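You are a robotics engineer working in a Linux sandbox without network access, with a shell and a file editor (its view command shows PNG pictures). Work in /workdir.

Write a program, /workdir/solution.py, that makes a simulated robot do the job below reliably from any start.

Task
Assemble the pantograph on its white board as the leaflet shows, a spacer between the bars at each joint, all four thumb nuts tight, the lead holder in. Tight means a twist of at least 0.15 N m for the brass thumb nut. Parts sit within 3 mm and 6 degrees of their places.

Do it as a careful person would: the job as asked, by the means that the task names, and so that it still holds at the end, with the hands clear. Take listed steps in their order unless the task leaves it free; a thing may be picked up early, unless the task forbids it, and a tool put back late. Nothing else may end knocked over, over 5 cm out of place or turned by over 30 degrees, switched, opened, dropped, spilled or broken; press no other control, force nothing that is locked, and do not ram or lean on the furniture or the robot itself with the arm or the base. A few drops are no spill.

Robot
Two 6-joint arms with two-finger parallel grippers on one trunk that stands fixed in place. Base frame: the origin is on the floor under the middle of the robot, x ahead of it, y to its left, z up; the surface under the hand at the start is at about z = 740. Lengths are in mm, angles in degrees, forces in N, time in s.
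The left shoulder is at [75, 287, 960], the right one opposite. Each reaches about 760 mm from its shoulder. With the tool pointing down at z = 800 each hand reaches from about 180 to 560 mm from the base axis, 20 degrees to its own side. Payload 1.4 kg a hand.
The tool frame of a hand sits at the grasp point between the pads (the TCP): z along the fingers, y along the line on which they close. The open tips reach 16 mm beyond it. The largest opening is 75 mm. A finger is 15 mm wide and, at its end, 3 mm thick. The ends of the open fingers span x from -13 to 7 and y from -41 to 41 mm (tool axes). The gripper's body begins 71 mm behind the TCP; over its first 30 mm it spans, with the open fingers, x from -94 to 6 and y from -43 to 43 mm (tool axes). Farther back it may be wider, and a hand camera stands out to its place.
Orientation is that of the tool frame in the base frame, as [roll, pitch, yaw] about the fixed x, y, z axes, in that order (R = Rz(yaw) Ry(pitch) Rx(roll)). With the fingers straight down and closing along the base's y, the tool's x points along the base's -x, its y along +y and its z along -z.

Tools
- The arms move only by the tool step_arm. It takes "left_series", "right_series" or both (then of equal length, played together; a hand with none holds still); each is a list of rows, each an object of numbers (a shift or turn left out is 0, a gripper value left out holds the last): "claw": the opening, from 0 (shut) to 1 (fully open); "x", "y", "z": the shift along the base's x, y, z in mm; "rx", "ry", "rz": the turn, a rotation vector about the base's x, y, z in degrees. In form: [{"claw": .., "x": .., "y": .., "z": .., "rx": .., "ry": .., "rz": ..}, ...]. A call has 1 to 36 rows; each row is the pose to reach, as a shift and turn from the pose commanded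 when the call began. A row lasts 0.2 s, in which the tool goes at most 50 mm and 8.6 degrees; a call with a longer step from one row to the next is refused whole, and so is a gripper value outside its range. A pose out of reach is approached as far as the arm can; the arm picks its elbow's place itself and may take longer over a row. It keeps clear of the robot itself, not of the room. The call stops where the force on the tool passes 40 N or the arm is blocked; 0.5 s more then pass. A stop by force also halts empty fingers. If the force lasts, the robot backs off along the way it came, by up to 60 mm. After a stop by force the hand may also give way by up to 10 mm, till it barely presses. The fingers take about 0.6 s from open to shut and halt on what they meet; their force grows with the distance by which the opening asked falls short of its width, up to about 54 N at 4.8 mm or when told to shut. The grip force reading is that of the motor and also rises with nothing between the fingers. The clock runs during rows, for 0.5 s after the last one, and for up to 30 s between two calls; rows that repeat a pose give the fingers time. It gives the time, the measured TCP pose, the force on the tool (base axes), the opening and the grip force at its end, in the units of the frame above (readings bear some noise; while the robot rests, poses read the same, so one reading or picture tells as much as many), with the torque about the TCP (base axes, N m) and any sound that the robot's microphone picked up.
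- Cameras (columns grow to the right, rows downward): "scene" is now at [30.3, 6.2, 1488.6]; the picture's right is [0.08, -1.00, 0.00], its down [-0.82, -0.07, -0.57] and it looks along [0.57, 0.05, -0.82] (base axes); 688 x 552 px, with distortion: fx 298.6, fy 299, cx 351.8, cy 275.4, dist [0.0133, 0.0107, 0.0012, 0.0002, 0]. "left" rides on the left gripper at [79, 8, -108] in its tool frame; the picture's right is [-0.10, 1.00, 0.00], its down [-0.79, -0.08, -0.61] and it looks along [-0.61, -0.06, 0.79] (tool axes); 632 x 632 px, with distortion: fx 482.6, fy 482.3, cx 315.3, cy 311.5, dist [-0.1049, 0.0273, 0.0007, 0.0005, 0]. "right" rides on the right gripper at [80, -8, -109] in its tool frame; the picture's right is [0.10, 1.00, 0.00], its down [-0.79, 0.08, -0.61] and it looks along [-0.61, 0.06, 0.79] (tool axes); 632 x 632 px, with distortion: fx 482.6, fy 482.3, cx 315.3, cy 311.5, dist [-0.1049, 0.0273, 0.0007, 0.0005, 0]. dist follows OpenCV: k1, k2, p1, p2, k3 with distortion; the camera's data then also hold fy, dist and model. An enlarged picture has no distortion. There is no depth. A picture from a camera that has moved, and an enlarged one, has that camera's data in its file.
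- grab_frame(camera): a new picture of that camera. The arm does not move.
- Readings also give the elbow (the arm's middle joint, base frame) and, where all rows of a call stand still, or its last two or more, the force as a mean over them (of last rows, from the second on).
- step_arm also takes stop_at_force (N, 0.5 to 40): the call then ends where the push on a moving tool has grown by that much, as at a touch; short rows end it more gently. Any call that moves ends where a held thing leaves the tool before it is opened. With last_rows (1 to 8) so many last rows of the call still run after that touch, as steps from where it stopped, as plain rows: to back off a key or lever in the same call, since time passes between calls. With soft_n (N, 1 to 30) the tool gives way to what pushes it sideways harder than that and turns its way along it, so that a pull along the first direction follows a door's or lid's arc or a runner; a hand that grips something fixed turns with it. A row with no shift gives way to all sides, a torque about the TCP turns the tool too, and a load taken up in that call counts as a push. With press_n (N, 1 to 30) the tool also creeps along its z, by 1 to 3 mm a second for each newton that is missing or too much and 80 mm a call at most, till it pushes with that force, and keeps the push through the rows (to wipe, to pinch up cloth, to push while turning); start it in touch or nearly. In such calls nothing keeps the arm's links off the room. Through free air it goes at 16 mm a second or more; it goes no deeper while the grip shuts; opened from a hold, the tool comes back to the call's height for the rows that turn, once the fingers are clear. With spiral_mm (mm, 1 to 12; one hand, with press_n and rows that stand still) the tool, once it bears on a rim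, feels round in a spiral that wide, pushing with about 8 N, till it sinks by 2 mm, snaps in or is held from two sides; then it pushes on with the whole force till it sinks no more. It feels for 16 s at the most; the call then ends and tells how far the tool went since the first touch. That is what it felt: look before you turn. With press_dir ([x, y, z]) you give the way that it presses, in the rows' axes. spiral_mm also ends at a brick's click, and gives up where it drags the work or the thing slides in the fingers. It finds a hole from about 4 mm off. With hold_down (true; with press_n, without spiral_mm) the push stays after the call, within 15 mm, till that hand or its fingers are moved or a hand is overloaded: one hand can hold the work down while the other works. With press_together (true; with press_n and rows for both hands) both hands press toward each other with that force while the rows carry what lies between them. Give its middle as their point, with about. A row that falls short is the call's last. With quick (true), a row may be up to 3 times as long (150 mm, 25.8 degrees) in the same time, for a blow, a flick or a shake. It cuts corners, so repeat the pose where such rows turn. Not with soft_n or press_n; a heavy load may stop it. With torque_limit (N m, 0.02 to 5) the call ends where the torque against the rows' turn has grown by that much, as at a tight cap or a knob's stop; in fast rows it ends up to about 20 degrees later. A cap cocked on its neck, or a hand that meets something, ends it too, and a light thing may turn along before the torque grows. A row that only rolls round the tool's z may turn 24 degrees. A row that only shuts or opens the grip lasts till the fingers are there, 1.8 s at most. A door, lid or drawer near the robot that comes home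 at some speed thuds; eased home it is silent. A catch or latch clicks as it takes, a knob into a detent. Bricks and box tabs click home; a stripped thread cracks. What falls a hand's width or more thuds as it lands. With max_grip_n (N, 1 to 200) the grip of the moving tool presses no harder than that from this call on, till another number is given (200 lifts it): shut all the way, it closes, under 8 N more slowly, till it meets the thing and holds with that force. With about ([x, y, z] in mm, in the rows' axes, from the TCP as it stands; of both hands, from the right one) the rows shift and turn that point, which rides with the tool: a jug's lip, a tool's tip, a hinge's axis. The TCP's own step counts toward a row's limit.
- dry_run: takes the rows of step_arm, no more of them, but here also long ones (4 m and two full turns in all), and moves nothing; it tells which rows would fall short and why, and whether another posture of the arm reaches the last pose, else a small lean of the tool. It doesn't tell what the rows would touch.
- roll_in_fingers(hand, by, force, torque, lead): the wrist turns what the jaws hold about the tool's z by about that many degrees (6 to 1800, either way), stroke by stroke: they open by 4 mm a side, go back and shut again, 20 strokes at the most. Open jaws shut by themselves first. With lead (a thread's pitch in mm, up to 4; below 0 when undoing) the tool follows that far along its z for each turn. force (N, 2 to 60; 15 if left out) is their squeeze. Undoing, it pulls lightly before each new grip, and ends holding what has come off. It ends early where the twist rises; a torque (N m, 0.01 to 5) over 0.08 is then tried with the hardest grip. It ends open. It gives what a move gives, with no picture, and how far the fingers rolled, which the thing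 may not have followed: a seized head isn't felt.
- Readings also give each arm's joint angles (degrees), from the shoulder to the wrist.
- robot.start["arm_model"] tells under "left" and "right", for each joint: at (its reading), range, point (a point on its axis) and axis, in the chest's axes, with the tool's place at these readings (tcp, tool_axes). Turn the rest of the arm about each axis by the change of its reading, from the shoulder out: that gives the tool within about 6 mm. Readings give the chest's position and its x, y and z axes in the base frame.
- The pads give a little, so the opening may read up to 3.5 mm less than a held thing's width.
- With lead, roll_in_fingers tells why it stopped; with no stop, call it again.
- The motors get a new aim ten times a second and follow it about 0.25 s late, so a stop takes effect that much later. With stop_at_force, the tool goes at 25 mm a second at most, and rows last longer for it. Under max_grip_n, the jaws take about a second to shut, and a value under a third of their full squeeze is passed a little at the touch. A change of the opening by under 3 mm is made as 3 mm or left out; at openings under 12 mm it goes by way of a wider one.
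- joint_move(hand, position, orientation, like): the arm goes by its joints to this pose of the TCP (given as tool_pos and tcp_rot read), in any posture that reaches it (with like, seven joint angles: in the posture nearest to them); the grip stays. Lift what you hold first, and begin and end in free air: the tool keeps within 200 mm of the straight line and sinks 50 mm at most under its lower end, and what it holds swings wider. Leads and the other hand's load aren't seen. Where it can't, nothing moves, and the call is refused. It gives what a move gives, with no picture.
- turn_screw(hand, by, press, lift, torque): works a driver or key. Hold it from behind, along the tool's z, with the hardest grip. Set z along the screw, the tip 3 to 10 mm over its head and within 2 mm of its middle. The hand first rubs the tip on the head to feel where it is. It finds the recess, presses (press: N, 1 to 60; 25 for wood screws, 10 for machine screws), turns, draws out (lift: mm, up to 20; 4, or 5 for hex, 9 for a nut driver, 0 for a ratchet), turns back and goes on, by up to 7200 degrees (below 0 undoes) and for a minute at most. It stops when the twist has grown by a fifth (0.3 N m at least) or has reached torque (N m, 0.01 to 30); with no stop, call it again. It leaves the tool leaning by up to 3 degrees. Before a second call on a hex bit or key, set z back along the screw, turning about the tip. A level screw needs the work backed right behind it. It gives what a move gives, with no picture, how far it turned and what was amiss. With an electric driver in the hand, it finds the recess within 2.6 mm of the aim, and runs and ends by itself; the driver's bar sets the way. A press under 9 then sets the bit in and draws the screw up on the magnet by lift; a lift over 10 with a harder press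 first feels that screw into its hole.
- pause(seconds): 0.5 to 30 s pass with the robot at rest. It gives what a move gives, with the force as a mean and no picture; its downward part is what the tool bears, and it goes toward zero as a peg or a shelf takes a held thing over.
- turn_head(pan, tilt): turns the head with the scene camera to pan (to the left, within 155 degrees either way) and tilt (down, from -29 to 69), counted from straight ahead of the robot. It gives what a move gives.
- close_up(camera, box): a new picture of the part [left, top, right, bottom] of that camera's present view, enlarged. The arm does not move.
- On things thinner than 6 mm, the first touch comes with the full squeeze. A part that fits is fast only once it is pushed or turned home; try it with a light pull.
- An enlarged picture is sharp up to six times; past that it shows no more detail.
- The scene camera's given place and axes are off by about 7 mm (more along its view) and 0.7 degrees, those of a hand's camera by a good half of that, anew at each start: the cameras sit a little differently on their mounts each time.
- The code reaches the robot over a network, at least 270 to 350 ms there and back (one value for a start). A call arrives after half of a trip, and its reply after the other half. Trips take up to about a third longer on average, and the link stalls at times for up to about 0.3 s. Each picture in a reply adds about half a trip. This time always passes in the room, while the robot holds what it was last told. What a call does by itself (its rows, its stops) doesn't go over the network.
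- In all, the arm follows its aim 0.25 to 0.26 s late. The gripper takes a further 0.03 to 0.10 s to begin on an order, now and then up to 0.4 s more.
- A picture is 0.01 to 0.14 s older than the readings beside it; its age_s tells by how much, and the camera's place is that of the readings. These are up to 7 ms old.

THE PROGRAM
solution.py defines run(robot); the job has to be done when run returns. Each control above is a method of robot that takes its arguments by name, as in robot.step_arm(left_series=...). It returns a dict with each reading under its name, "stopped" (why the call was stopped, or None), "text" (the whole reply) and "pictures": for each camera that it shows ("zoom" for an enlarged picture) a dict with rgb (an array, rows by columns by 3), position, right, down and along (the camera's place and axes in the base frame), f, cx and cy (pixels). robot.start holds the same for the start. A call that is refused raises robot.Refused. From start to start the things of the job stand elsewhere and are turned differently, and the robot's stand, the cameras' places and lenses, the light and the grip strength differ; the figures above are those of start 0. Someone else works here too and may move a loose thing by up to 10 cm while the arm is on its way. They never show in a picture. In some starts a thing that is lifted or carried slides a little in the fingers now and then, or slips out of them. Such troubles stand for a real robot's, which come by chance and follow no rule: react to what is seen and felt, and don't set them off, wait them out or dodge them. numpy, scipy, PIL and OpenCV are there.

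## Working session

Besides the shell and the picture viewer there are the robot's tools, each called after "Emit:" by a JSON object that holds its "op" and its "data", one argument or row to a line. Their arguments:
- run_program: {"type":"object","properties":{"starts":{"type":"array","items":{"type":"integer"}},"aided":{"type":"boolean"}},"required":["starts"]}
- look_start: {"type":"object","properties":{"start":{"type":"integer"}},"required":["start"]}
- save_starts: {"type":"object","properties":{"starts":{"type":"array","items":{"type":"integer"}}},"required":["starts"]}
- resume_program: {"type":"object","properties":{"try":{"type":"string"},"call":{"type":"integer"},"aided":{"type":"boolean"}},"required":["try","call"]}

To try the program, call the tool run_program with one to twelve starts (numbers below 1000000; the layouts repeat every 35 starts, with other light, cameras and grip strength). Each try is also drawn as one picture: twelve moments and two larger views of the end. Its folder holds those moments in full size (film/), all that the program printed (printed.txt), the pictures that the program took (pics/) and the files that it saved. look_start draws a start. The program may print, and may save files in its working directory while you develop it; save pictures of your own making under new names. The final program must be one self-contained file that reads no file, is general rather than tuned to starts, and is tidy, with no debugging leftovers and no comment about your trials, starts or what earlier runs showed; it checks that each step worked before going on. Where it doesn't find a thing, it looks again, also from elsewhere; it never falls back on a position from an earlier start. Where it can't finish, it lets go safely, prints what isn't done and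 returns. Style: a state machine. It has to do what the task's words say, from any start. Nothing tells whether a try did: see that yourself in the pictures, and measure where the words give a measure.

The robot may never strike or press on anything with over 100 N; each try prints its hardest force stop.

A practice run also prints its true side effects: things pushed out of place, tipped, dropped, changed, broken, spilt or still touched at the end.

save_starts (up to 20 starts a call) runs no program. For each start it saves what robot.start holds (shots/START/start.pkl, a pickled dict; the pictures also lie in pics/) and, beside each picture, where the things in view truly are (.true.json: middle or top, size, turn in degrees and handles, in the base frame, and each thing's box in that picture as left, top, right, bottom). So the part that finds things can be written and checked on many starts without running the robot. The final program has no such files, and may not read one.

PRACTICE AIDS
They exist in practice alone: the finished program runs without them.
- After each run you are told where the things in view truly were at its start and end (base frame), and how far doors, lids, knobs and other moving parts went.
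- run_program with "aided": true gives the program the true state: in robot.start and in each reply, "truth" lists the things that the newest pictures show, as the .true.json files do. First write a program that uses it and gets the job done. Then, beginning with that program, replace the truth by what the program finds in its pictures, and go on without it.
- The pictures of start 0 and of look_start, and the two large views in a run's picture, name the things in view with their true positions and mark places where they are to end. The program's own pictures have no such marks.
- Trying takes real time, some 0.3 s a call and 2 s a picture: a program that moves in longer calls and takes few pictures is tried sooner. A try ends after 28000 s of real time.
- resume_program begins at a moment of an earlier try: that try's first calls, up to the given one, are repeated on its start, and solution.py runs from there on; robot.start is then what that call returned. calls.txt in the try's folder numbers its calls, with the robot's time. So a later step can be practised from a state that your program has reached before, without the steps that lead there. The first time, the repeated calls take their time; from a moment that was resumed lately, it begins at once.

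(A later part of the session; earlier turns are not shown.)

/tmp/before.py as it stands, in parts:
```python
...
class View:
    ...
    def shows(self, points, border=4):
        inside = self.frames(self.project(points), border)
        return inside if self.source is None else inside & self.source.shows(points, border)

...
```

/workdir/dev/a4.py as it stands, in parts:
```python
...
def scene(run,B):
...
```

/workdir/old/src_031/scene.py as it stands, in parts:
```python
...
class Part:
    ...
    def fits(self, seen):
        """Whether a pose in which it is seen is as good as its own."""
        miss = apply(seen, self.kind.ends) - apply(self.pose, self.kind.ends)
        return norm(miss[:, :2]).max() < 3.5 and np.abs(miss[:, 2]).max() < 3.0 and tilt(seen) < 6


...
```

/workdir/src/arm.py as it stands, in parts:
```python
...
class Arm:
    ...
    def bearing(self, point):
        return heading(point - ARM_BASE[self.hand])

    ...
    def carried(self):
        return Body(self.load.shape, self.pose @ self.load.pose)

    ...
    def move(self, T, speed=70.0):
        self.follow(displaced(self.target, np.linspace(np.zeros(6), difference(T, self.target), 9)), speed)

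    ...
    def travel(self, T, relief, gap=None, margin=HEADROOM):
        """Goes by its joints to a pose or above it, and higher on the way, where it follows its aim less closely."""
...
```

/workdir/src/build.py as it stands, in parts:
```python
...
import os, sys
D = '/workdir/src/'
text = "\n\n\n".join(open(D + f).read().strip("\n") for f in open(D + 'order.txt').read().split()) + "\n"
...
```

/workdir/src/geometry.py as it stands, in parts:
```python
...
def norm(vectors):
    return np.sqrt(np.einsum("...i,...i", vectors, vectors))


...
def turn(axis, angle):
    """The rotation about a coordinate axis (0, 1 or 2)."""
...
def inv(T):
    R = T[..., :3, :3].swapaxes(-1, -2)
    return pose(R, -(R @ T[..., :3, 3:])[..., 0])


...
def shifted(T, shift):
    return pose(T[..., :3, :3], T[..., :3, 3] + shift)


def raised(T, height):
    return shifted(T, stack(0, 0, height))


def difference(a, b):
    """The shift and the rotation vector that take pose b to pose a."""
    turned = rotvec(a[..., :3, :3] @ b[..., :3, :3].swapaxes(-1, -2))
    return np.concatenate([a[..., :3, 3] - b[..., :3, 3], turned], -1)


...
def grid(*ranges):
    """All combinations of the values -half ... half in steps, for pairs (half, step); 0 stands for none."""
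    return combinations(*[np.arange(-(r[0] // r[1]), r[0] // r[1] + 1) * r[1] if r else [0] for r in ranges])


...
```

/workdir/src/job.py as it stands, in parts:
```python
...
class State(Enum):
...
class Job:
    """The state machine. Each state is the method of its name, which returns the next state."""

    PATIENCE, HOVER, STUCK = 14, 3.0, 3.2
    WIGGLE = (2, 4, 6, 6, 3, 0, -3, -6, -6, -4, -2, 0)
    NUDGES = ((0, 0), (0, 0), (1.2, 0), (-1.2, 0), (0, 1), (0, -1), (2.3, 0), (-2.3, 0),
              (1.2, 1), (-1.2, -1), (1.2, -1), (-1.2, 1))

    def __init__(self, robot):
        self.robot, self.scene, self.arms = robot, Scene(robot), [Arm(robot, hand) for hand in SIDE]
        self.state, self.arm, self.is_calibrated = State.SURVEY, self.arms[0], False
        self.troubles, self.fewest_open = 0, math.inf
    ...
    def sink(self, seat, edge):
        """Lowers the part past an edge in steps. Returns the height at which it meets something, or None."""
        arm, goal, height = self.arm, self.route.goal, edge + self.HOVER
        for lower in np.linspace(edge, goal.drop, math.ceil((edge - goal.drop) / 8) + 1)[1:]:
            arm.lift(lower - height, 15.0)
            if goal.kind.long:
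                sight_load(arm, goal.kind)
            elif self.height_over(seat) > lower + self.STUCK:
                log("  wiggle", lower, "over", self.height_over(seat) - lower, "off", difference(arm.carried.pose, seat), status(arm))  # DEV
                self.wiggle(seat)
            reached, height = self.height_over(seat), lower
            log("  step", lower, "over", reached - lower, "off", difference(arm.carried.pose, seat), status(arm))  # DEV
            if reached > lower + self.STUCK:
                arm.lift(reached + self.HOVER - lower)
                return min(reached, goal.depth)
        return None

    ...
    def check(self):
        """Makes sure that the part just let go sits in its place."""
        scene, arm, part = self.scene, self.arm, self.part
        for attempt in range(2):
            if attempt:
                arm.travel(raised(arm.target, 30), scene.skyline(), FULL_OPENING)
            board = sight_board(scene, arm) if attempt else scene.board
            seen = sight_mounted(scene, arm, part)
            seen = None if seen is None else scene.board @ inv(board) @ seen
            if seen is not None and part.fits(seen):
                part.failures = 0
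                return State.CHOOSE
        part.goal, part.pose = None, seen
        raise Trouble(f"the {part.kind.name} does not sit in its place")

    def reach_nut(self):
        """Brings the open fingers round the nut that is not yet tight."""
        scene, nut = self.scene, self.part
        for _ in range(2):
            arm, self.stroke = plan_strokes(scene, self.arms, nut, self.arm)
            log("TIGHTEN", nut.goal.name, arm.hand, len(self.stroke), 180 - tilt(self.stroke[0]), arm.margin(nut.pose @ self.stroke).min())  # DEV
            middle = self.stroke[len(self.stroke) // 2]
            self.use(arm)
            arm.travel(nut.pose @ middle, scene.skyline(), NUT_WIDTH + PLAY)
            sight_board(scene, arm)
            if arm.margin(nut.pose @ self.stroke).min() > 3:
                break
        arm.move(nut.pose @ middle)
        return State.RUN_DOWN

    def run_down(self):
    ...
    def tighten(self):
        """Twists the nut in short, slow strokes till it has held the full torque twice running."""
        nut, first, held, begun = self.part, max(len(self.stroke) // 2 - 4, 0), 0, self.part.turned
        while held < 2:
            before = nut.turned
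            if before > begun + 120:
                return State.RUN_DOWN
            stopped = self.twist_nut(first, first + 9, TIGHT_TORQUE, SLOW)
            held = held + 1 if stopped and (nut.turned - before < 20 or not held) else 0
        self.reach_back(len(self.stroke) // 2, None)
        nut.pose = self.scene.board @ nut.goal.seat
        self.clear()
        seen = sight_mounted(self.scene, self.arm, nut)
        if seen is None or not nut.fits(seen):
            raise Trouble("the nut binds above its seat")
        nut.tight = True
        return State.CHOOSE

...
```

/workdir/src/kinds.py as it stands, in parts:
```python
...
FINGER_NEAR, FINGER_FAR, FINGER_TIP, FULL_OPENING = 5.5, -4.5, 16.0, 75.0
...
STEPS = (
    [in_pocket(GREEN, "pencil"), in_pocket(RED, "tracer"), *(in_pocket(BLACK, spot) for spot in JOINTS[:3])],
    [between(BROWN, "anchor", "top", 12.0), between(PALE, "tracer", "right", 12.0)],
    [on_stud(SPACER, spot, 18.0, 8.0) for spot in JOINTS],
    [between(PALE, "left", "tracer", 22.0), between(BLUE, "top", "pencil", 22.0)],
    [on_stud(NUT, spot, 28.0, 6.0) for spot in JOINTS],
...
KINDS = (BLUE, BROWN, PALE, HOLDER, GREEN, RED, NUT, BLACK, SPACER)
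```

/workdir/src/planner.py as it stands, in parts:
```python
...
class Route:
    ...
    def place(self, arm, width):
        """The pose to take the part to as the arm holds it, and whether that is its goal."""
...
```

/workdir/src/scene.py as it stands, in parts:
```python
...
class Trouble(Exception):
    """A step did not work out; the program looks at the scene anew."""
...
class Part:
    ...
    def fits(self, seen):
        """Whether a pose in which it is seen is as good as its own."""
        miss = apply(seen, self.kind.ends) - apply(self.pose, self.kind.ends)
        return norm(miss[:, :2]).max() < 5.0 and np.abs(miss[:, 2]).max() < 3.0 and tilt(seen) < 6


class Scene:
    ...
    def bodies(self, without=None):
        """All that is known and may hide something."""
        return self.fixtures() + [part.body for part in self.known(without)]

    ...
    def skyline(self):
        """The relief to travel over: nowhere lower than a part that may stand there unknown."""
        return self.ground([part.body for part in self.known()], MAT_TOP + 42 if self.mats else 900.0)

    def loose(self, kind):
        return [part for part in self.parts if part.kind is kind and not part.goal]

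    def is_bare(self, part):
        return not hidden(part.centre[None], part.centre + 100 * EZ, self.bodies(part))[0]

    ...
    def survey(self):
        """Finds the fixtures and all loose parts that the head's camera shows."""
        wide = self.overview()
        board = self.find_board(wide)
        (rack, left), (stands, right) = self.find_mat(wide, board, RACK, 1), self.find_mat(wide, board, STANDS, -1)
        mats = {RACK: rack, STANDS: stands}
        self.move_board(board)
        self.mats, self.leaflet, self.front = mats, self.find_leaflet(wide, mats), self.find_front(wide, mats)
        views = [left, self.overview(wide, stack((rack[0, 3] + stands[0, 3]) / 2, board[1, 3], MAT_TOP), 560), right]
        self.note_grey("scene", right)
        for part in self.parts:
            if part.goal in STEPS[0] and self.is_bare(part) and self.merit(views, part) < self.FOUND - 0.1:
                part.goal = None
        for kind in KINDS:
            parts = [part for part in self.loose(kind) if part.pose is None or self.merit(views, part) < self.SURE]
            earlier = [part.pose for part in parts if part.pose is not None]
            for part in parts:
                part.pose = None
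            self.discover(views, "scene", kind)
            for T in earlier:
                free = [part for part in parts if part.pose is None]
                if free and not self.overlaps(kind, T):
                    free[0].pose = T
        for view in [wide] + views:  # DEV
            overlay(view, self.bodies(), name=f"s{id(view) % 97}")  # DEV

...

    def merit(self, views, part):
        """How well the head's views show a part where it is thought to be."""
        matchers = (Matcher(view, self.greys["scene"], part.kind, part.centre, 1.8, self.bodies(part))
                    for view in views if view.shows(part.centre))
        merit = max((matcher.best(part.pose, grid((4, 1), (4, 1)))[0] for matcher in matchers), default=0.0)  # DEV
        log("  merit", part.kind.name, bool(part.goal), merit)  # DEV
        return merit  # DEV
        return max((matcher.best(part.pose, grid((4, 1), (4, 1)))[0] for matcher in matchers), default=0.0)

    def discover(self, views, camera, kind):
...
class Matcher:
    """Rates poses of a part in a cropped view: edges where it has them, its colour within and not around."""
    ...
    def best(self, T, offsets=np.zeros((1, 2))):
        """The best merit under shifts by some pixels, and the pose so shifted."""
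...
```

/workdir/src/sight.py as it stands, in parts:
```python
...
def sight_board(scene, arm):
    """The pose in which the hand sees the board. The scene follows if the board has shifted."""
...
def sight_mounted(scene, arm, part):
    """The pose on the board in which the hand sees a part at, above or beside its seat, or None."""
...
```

```bash
cd /workdir; python3 - <<'E'
def sub(f,*pairs):
    p='/workdir/src/'+f; s=open(p).read()
    for a,b in pairs:
        assert s.count(a)==1,(f,a,s.count(a))
        s=s.replace(a,b)
    open(p,'w').write(s)
sub('scene.py',("""            if part.goal in STEPS[0] and self.is_bare(part) and self.merit(views, part) < self.FOUND - 0.1:
                part.goal = None
        for kind in KINDS:
            parts = [part for part in self.loose(kind) if part.pose is None or self.merit(views, part) < self.SURE]
""","""            if part.goal in STEPS[0] and self.is_bare(part):
                merit, seen = self.match(views, part, 12)
                if merit < self.FOUND - 0.1 or norm(difference(seen, part.pose)) > 3.0:
                    part.goal = part.pose = None
        for kind in KINDS:
            parts = [part for part in self.loose(kind) if part.pose is None or self.match(views, part)[0] < self.SURE]
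"""),
('''    def merit(self, views, part):
        """How well the head's views show a part where it is thought to be."""
        matchers = (Matcher(view, self.greys["scene"], part.kind, part.centre, 1.8, self.bodies(part))
                    for view in views if view.shows(part.centre))
        merit = max((matcher.best(part.pose, grid((4, 1), (4, 1)))[0] for matcher in matchers), default=0.0)  # DEV
        log("  merit", part.kind.name, bool(part.goal), merit)  # DEV
        return merit  # DEV
        return max((matcher.best(part.pose, grid((4, 1), (4, 1)))[0] for matcher in matchers), default=0.0)
''','''    def match(self, views, part, reach=4):
        """How well, and in what pose, the head's views show a part within some pixels of where it is thought to be."""
        matchers = [Matcher(view, self.greys["scene"], part.kind, part.centre, 1.8, self.bodies(part))
                    for view in views if view.shows(part.centre)]
        results = [matcher.best(part.pose, grid((reach, 1), (reach, 1))) for matcher in matchers]
        log("  merit", part.kind.name, bool(part.goal), [(round(float(m), 2), round(float(norm(difference(T, part.pose))), 1)) for m, T in results])  # DEV
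        return max(results, key=lambda result: result[0], default=(0.0, part.pose))
'''),("norm(miss[:, :2]).max() < 5.0","norm(miss[:, :2]).max() < 3.5"),
('''"""Whether a pose in which it is seen is as good as its own."""
''','''"""Whether a pose in which it is seen, if any, is as good as its own."""
        if seen is None:
            return False
'''))
sub('job.py',("""        for attempt in range(2):
            if attempt:
                arm.travel(raised(arm.target, 30), scene.skyline(), FULL_OPENING)
            board = sight_board(scene, arm) if attempt else scene.board
            seen = sight_mounted(scene, arm, part)
            seen = None if seen is None else scene.board @ inv(board) @ seen
            if seen is not None and part.fits(seen):
                part.failures = 0
                return State.CHOOSE
""","""        for step in ((0, 0, 0), (-60, 0, 20)):
            arm.travel(shifted(arm.target, turn(2, arm.bearing(part.centre)) @ step), scene.skyline(), FULL_OPENING)
            seen = sight_mounted(scene, arm, part)
            if part.fits(seen):
                part.failures = 0
                return State.CHOOSE
"""),
('"""Makes sure that the part just let go sits in its place."""','"""Makes sure that the part just let go sits in its place; in doubt, it looks from farther back."""'),
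("""        seen = sight_mounted(self.scene, self.arm, nut)
        if seen is None or not nut.fits(seen):
""","""        if not nut.fits(sight_mounted(self.scene, self.arm, nut)):
"""),
("""                break
        arm.move(nut.pose @ middle)
""","""                break
        if nut.failures and sight_mounted(scene, arm, nut) is None:
            nut.goal, nut.pose, nut.turned = None, None, 0.0
            raise Trouble("the nut has left its stud")
        arm.move(nut.pose @ middle)
"""),
("""            if reached > lower + self.STUCK:
""","""            if reached > lower + self.STUCK or norm(difference(arm.carried.pose, seat)[:2]) > self.ASTRAY:
"""),
("PATIENCE, HOVER, STUCK = 14, 3.0, 3.2","PATIENCE, HOVER, STUCK, ASTRAY = 14, 3.0, 3.2, 6.0"))
E
grep -n "def sink" -A20 src/job.py; grep -h " step " runs/0{22,27,31}_start*/log.txt | python3 -c "
import sys,numpy as np
v=np.array([l[l.index('off [')+5:].split(']')[0].split()[:2] for l in sys.stdin if 'off [' in l],float); r=np.hypot(*v.T); print(len(r),np.percentile(r,[50,90,99]),np.sort(r)[-8:])"
```

```text
252:    def sink(self, seat, edge):
253-        """Lowers the part past an edge in steps. Returns the height at which it meets something, or None."""
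254-        arm, goal, height = self.arm, self.route.goal, edge + self.HOVER
255-        for lower in np.linspace(edge, goal.drop, math.ceil((edge - goal.drop) / 8) + 1)[1:]:
256-            arm.lift(lower - height, 15.0)
257-            if goal.kind.long:
258-                sight_load(arm, goal.kind)
259-            elif self.height_over(seat) > lower + self.STUCK:
260-                log("  wiggle", lower, "over", self.height_over(seat) - lower, "off", difference(arm.carried.pose, seat), status(arm))  # DEV
261-                self.wiggle(seat)
262-            reached, height = self.height_over(seat), lower
263-            log("  step", lower, "over", reached - lower, "off", difference(arm.carried.pose, seat), status(arm))  # DEV
264-            if reached > lower + self.STUCK or norm(difference(arm.carried.pose, seat)[:2]) > self.ASTRAY:
265-                arm.lift(reached + self.HOVER - lower)
266-                return min(reached, goal.depth)
267-        return None
268-
269-    def height_over(self, seat):
270-        ends = self.part.kind.ends
271-        return (apply(self.arm.carried.pose, ends) - apply(seat, ends))[:, 2].max()
272-
930 [0.89442719 2.26318321 3.8669948 ] [4.0607881  4.44072066 4.52769257 4.90407993 4.90917508 4.96588361
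 5.63205114 6.40312424]
```

```bash
cd /workdir; ls; ls src; wc -l src/*.py; md5sum solution.py old/src_034/solution.py; nproc
```

```text
cases
dev
exp
old
pics
runs
shots
solution.py
src
start0
arm.py
build.py
camera.py
geometry.py
harness.py
job.py
kinds.py
lib.py
order.txt
ovs.py
parts.py
pics.py
planner.py
replay.py
scene.py
shapes.py
sight.py
st_check.py
st_elbow.py
st_insert.py
st_nut.py
st_stretch.py
st_survey.py
st_wide.py
t_board.py
t_far.py
t_flip.py
t_hard.py
t_job.py
t_load.py
t_mount.py
t_plan.py
t_scenes.py
t_survey.py
t_view.py
   208 src/arm.py
    12 src/build.py
   196 src/camera.py
   177 src/geometry.py
   154 src/harness.py
   382 src/job.py
   215 src/kinds.py
    47 src/lib.py
    13 src/ovs.py
    95 src/parts.py
    17 src/pics.py
   130 src/planner.py
    24 src/replay.py
   313 src/scene.py
   168 src/shapes.py
   138 src/sight.py
    23 src/st_check.py
    31 src/st_elbow.py
    30 src/st_insert.py
    18 src/st_nut.py
    26 src/st_stretch.py
    30 src/st_survey.py
    14 src/st_wide.py
    17 src/t_board.py
    18 src/t_far.py
    19 src/t_flip.py
    25 src/t_hard.py
    54 src/t_job.py
    36 src/t_load.py
    13 src/t_mount.py
    63 src/t_plan.py
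    22 src/t_scenes.py
    27 src/t_survey.py
    16 src/t_view.py
  2771 total
6af6c426d6a63801cf2c858ca5696ff1  solution.py
6af6c426d6a63801cf2c858ca5696ff1  old/src_034/solution.py
2
```

```bash
cd /workdir; cat src/job.py
```

```text
# ---------------------------------------------------------------- the job

RUNNING_TORQUE, TIGHT_TORQUE = 0.18, 0.28
BRISK, SLOW = 1.7, 0.25


class State(Enum):
    SURVEY = auto()
    CALIBRATE = auto()
    CHOOSE = auto()
    SEEK = auto()
    FETCH = auto()
    CARRY = auto()
    LAY_DOWN = auto()
    INSERT = auto()
    CHECK = auto()
    REACH_NUT = auto()
    RUN_DOWN = auto()
    TIGHTEN = auto()
    RECOVER = auto()
    FINISH = auto()
    DONE = auto()


class Job:
    """The state machine. Each state is the method of its name, which returns the next state."""

    PATIENCE, HOVER, STUCK, ASTRAY = 14, 3.0, 3.2, 6.0
    WIGGLE = (2, 4, 6, 6, 3, 0, -3, -6, -6, -4, -2, 0)
    NUDGES = ((0, 0), (0, 0), (1.2, 0), (-1.2, 0), (0, 1), (0, -1), (2.3, 0), (-2.3, 0),
              (1.2, 1), (-1.2, -1), (1.2, -1), (-1.2, 1))

    def __init__(self, robot):
        self.robot, self.scene, self.arms = robot, Scene(robot), [Arm(robot, hand) for hand in SIDE]
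        self.state, self.arm, self.is_calibrated = State.SURVEY, self.arms[0], False
        self.troubles, self.fewest_open = 0, math.inf
        self.part = self.route = self.grasp = self.origin = self.destination = self.stroke = None

    def run(self):
        while self.state is not State.DONE:
            checkpoint(self)  # DEV
            try:
                self.state = getattr(self, self.state.name.lower())()
            except (Trouble, self.robot.Refused, np.linalg.LinAlgError) as trouble:
                print(f"{self.state.name.lower()}: {trouble}")
                log("TROUBLE", self.state.name, trouble)  # DEV
                self.troubles += 1
                self.state = State.RECOVER if self.troubles < self.PATIENCE + 3 else State.DONE
        for goal in self.open_goals():
            print(f"not done: {goal.name}")

    def open_goals(self):
        done = [part.goal for part in self.scene.parts if part.kind is not NUT or part.tight]
        return [goal for goal in GOALS if goal not in done]

    def use(self, arm):
        """Makes room for an arm, or for the head's view."""
        for other in self.arms:
            if other is not arm:
                other.park(self.scene.skyline())
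        self.arm = arm or self.arm

    def clear(self):
        """Lifts the hand in use over everything."""
        self.arm.travel(self.arm.target, self.scene.skyline())

    def let_go(self):
        self.arm.load = None
        self.arm.grip(self.grasp.width + PLAY)

    # The states.

    def survey(self):
        self.use(None)
        if self.scene.board is None:
            self.robot.turn_head(pan=(0, 8, -8)[self.troubles % 3], tilt=(56, 50)[self.troubles % 2])
        self.scene.survey()
        return State.CHOOSE if self.is_calibrated else State.CALIBRATE

    def calibrate(self):
        for arm in self.arms:
            self.use(arm)
            calibrate(self.scene, arm)
        self.use(None)
        if norm(difference(self.scene.find_board(self.scene.overview()), self.scene.board)) > 2:
            raise Trouble("the board has been moved")
        self.is_calibrated = True
        return State.CHOOSE

    def choose(self):
        """Picks a part for the leaflet's present step, putting off those that are hard to get at.

        Before bars go on, a new survey shows whether the blocks under them are still in their pockets.
        """
        scene, goals = self.scene, self.open_goals()
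        if not goals:
            return State.FINISH
        step = next(step for step in STEPS if goals[0] in step)
        if len(goals) < self.fewest_open:
            self.troubles, self.fewest_open = 0, len(goals)
            if step[0].kind.long and all(goal in goals for goal in step):
                return State.SURVEY
        self.part = next((part for part in scene.parts if part.goal in goals), None)
        if self.part:
            return State.REACH_NUT
        for daring, goal in itertools.product((False, True), [goal for goal in step if goal in goals]):
            routes = [Route(scene, self.arms, part, goal, daring)
                      for part in scene.loose(goal.kind) if part.pose is not None]
            for self.route in sorted(routes, key=lambda route: route.pick(search=False)[0] + route.part.failures):
                if np.isfinite(self.route.pick()[0]):
                    self.part = self.route.part
                    return State.FETCH
        return State.SEEK

    def seek(self):
        """Looks from the hands at parts that seem out of reach, and over the table for those that are missing."""
        scene, kind = self.scene, self.open_goals()[0].kind
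        middle, missing = np.mean([T[:3, 3] for T in scene.mats.values()], 0), len(scene.missing())
        for part in scene.loose(kind):
            if part.pose is not None:
                self.look_for(part)
        for y, x in itertools.product((-300, -120, -470, 60, 240, 420), (90, -70)):
            if len(scene.missing()) >= missing and any(part.kind is kind for part in scene.missing()):
                scene.discover([self.look_at(middle + [x, y, 0])], self.arm.hand, kind)
        if len(scene.missing()) >= missing:
            scene.doubted = []
            raise Trouble(f"no {kind.name} is to be found that can be taken to its place")
        return State.CHOOSE

    def look_for(self, part):
        """Finds a part anew from above, round where it was thought to be."""
        view, believed, part.pose = self.look_at(part.centre), part.body, None
        self.scene.discover([view], self.arm.hand, part.kind)
        self.scene.doubted += [believed] * (part.pose is None)

    def look_at(self, point):
        """A picture of a point from the nearer hand, from a side that changes with each trouble."""
        arm, steps = min(self.arms, key=lambda arm: norm(point - ARM_BASE[arm.hand])), np.arange(20)
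        bearing = arm.bearing(point) + 25 * ((self.troubles + 1) % 3 - 1)
        trials = flat(*point, bearing) @ pose(tool_rot(0, 2.0 * steps), stack(-50 - 8 * steps, 0, 130))
        self.use(arm)
        arm.travel(trials[(arm.margin(trials) > 5).argmax()], self.scene.skyline(), FULL_OPENING)
        view = arm.look()
        self.scene.note_grey(arm.hand, view)
        overlay(view, self.scene.bodies())  # DEV
        return view

    def fetch(self):
        """Takes a close look at the part and picks it up, unless it lies otherwise than was thought."""
        scene, route, part = self.scene, self.route, self.part
        cost, arm, self.grasp = route.pick()
        log("FETCH", route.goal.name, arm.hand, "cost", cost, "at", part.centre, "lean", 180 - tilt(self.grasp.at(part.pose)), "width", self.grasp.width, "skew", self.grasp.skew, "slack", route.slack, "roll", self.grasp.at(part.pose)[2, 1], "margin", arm.margin(self.grasp.at(part.pose)))  # DEV
        if np.isinf(cost):
            return State.CHOOSE
        self.use(arm)
        believed, skyline, gap = part.pose, scene.skyline(), self.grasp.width + PLAY
        arm.travel(viewpoint(scene, arm, part, self.grasp.at(believed), skyline, gap), skyline, gap)
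        seen = sight_loose(scene, arm, part)
        if seen is None:
            self.look_for(part)
            return self.think_again()
        hovering = route.relief.clearance(seen, part.kind.shape.skin)
        part.pose, tool = raised(seen, -hovering * (abs(hovering) < 4)), self.grasp.at(seen)
        has_moved = (norm(difference(part.pose, believed).reshape(2, 3)) > [8, 12]).any()
        if has_moved or not route.allows(arm, self.grasp.at(part.pose), self.grasp.width):
            return self.think_again()
        arm.travel(tool, skyline)
        arm.settle(tool, 1.3)
        room = route.relief.clearance(self.grasp.at(part.pose), *gripper_points(self.grasp.width)[2])
        if room < 2.0 and part.kind.size[2] < 5:
            arm.lift(-3.0, 10.0)
        self.origin = arm.target
        arm.grip(0.0)
        log("gripped", arm.gap, difference(arm.pose, tool))  # DEV
        if not max(self.grasp.width - 4.5, 1.5) < arm.gap < self.grasp.width + 3.5:
            self.let_go()
            raise Trouble(f"the fingers missed the {part.kind.name}")
        slip = apply(inv(tool), arm.pose[:3, 3]) * [1, 0, 1]
        arm.load, part.pose = Body(part.kind.shape, pose(p=-slip) @ inv(self.grasp.tool)), None
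        self.clear()
        covers = [replace(body, margin=4.0) for body in scene.bodies()]
        if hidden(apply(arm.carried.pose, part.kind.core), (arm.pose @ arm.mount)[:3, 3], covers).any():
            arm.travel(raised(arm.target, 45), skyline)
        sight_load(arm, part.kind, either_way=part.kind is BLUE)
        return State.CARRY

    def think_again(self):
        """Plans anew for a part that lies otherwise than was thought; now and then after a new survey."""
        if self.part.pose is None or self.part.failures % 4 == 3:
            raise Trouble(f"the {self.part.kind.name} is not where it was")
        self.part.failures += 1
        return State.CHOOSE

    def carry(self):
        """Takes the part over the place that suits the way it is held, and chooses anew if it has slid on the way."""
        arm = self.arm
        for _ in range(3):
            self.destination, is_goal = self.route.place(arm, self.grasp.width)
            log("CARRY", is_goal, apply(self.destination, self.part.kind.centre), "lean", 180 - tilt(self.destination @ inv(arm.load.pose)))  # DEV
            arm.travel(self.destination @ inv(arm.load.pose), self.scene.skyline())
            if not sight_load(arm, self.part.kind):
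                break
        return State.INSERT if is_goal else State.LAY_DOWN

    def lay_down(self):
        arm, tool = self.arm, self.destination @ inv(self.arm.load.pose)
        arm.move(raised(tool, arm.target[2, 3] - tool[2, 3]))
        arm.move(raised(tool, 6.0))
        arm.lift(-9.0, 15.0)
        arm.relax()
        self.let_go()
        self.part.pose = self.destination
        self.clear()
        return State.FETCH

    def insert(self):
        """Lowers the part onto its seat; where it meets something, it backs off, looks and tries beside."""
        scene, arm, goal, part = self.scene, self.arm, self.route.goal, self.part
        place, edge = raised(inv(scene.board) @ self.destination, -goal.drop), goal.depth
        with contextlib.suppress(Dropped):
            for nudge in self.NUDGES:
                edge = self.sink(self.line_up(place, nudge, edge), edge)
                if edge is None:
                    break
                sight_load(arm, goal.kind)
            else:
                raise Trouble(f"the {goal.kind.name} does not go in")
            arm.lift(-goal.press, 15.0)
            log("  pressed", difference(arm.carried.pose, scene.board @ place), status(arm))  # DEV
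            arm.relax()
        self.let_go()
        part.pose, part.goal = raised(scene.board @ goal.seat, goal.drop * (goal.kind is NUT)), goal
        self.clear()
        return State.CHECK

    def line_up(self, place, nudge, edge):
        """Holds the part just above an edge, by what the camera shows. Returns the seat's pose as last seen."""
        arm, goal = self.arm, self.route.goal
        leeway = 2.5 if edge < goal.depth - 3 else np.inf
        for look in range(6):
            seat = sight_board(self.scene, arm) @ place
            wanted = shifted(seat, turn(2, arm.bearing(seat[:3, 3])) @ [*nudge, edge + self.HOVER])
            miss = apply(arm.carried.pose, goal.kind.ends) - apply(wanted, goal.kind.ends)
            log("  line", nudge, edge, miss.round(1).tolist(), difference(arm.carried.pose, wanted)[3:])  # DEV
            if norm(miss[:, :2]).max() < 0.6 + 0.1 * look and np.abs(miss[:, 2]).max() < 1.5:
                break
            share = min(1.0, leeway / norm(miss).max()) * (0.85 if look else 1.0)
            change = difference(wanted, arm.carried.pose) * share
            arm.approach(displaced(arm.target @ arm.load.pose, change) @ inv(arm.load.pose))
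        return seat

    def sink(self, seat, edge):
        """Lowers the part past an edge in steps. Returns the height at which it meets something, or None."""
        arm, goal, height = self.arm, self.route.goal, edge + self.HOVER
        for lower in np.linspace(edge, goal.drop, math.ceil((edge - goal.drop) / 8) + 1)[1:]:
            arm.lift(lower - height, 15.0)
            if goal.kind.long:
                sight_load(arm, goal.kind)
            elif self.height_over(seat) > lower + self.STUCK:
                log("  wiggle", lower, "over", self.height_over(seat) - lower, "off", difference(arm.carried.pose, seat), status(arm))  # DEV
                self.wiggle(seat)
            reached, height = self.height_over(seat), lower
            log("  step", lower, "over", reached - lower, "off", difference(arm.carried.pose, seat), status(arm))  # DEV
            if reached > lower + self.STUCK or norm(difference(arm.carried.pose, seat)[:2]) > self.ASTRAY:
                arm.lift(reached + self.HOVER - lower)
                return min(reached, goal.depth)
        return None

    def height_over(self, seat):
        ends = self.part.kind.ends
        return (apply(self.arm.carried.pose, ends) - apply(seat, ends))[:, 2].max()

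    def wiggle(self, seat):
        """Turns the part to and fro on its seat, as far as the hand has room."""
        arm = self.arm
        tools = twist(seat, stack(0, 0, -1.5, 0, 0, self.WIGGLE)) @ arm.target
        arm.play([*(tool for tool in tools if self.route.allows(arm, tool, self.grasp.width)), arm.target])

    def check(self):
        """Makes sure that the part just let go sits in its place; in doubt, it looks from farther back."""
        scene, arm, part = self.scene, self.arm, self.part
        for step in ((0, 0, 0), (-60, 0, 20)):
            arm.travel(shifted(arm.target, turn(2, arm.bearing(part.centre)) @ step), scene.skyline(), FULL_OPENING)
            seen = sight_mounted(scene, arm, part)
            if part.fits(seen):
                part.failures = 0
                return State.CHOOSE
        part.goal, part.pose = None, seen
        raise Trouble(f"the {part.kind.name} does not sit in its place")

    def reach_nut(self):
        """Brings the open fingers round the nut that is not yet tight."""
        scene, nut = self.scene, self.part
        for _ in range(2):
            arm, self.stroke = plan_strokes(scene, self.arms, nut, self.arm)
            log("TIGHTEN", nut.goal.name, arm.hand, len(self.stroke), 180 - tilt(self.stroke[0]), arm.margin(nut.pose @ self.stroke).min())  # DEV
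            middle = self.stroke[len(self.stroke) // 2]
            self.use(arm)
            arm.travel(nut.pose @ middle, scene.skyline(), NUT_WIDTH + PLAY)
            sight_board(scene, arm)
            if arm.margin(nut.pose @ self.stroke).min() > 3:
                break
        if nut.failures and sight_mounted(scene, arm, nut) is None:
            nut.goal, nut.pose, nut.turned = None, None, 0.0
            raise Trouble("the nut has left its stud")
        arm.move(nut.pose @ middle)
        return State.RUN_DOWN

    def run_down(self):
        """Turns the nut down its stud in long, brisk strokes till it binds."""
        while not self.twist_nut(0, len(self.stroke), RUNNING_TORQUE, BRISK if self.part.turned < 4.9 * 360 else 1.0):
            pass
        return State.TIGHTEN

    def tighten(self):
        """Twists the nut in short, slow strokes till it has held the full torque twice running."""
        nut, first, held, begun = self.part, max(len(self.stroke) // 2 - 4, 0), 0, self.part.turned
        while held < 2:
            before = nut.turned
            if before > begun + 120:
                return State.RUN_DOWN
            stopped = self.twist_nut(first, first + 9, TIGHT_TORQUE, SLOW)
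            held = held + 1 if stopped and (nut.turned - before < 20 or not held) else 0
        self.reach_back(len(self.stroke) // 2, None)
        nut.pose = self.scene.board @ nut.goal.seat
        self.clear()
        if not nut.fits(sight_mounted(self.scene, self.arm, nut)):
            raise Trouble("the nut binds above its seat")
        nut.tight = True
        return State.CHOOSE

    def reach_back(self, index, gap):
        """Lets the nut go, turns the hand round it to a pose of the stroke and goes to an opening there."""
        arm, tools = self.arm, self.part.pose @ self.stroke
        at = norm(difference(tools, arm.pose)[:, 3:]).argmin()
        here = pose(arm.pose[:3, :3], tools[at, :3, 3])
        path = np.r_[here[None], tools[np.linspace(at, index, abs(at - index) + 1).round().astype(int)]]
        opened = [here, *eased(path, arm.paces(path) / BRISK), path[-1]]
        arm.play([here, *opened, path[-1]], [None, *[NUT_WIDTH + PLAY - 2] * len(opened), gap], quick=True)

    def twist_nut(self, first, last, torque, haste):
        """Turns the nut through a part of the stroke, bearing down on it. Tells whether that met the torque."""
        arm, nut = self.arm, self.part
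        if nut.turned > 360 * (nut.goal.drop + 3):
            nut.turned -= 360
            raise Trouble("the nut turns without binding")
        self.reach_back(first, 0.0)
        if abs(arm.gap - NUT_WIDTH + 1.5) > 3:
            raise Trouble("the fingers missed the nut")
        start, path = arm.pose, raised(nut.pose, -5.0) @ self.stroke[first:last]
        stopped = arm.play([path[0], *eased(path, arm.paces(path) / haste)], torque_limit=torque, quick=haste > 1)
        nut.turned += (20 - heading((arm.pose @ inv(start))[:3, 0])) % 360 - 20
        nut.pose = raised(self.scene.board @ nut.goal.seat, max(nut.goal.drop - nut.turned / 360, 0.0))
        log("  stroke", nut.turned, stopped, status(arm), difference(arm.pose, arm.target))  # DEV
        return stopped

    def recover(self):
        """Frees the hand, putting back what it still holds, and then looks at the scene anew."""
        arm = self.arm
        if self.part:
            self.part.failures += 1
        self.part = None
        if arm.load and arm.gap > 1.5:
            self.clear()
            arm.travel(self.origin, self.scene.skyline())
            arm.move(self.origin, 40.0)
        if arm.load:
            self.let_go()
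        elif arm.gap < NUT_WIDTH + 3 and not arm.parked:
            arm.relax()
            arm.grip(arm.gap + PLAY)
        return State.SURVEY if self.troubles < self.PATIENCE else State.FINISH

    def finish(self):
        self.use(None)
        return State.DONE


def run(robot):
    robot = spy(robot)  # DEV
    return resume(robot).run()  # DEV
    Job(robot).run()
```

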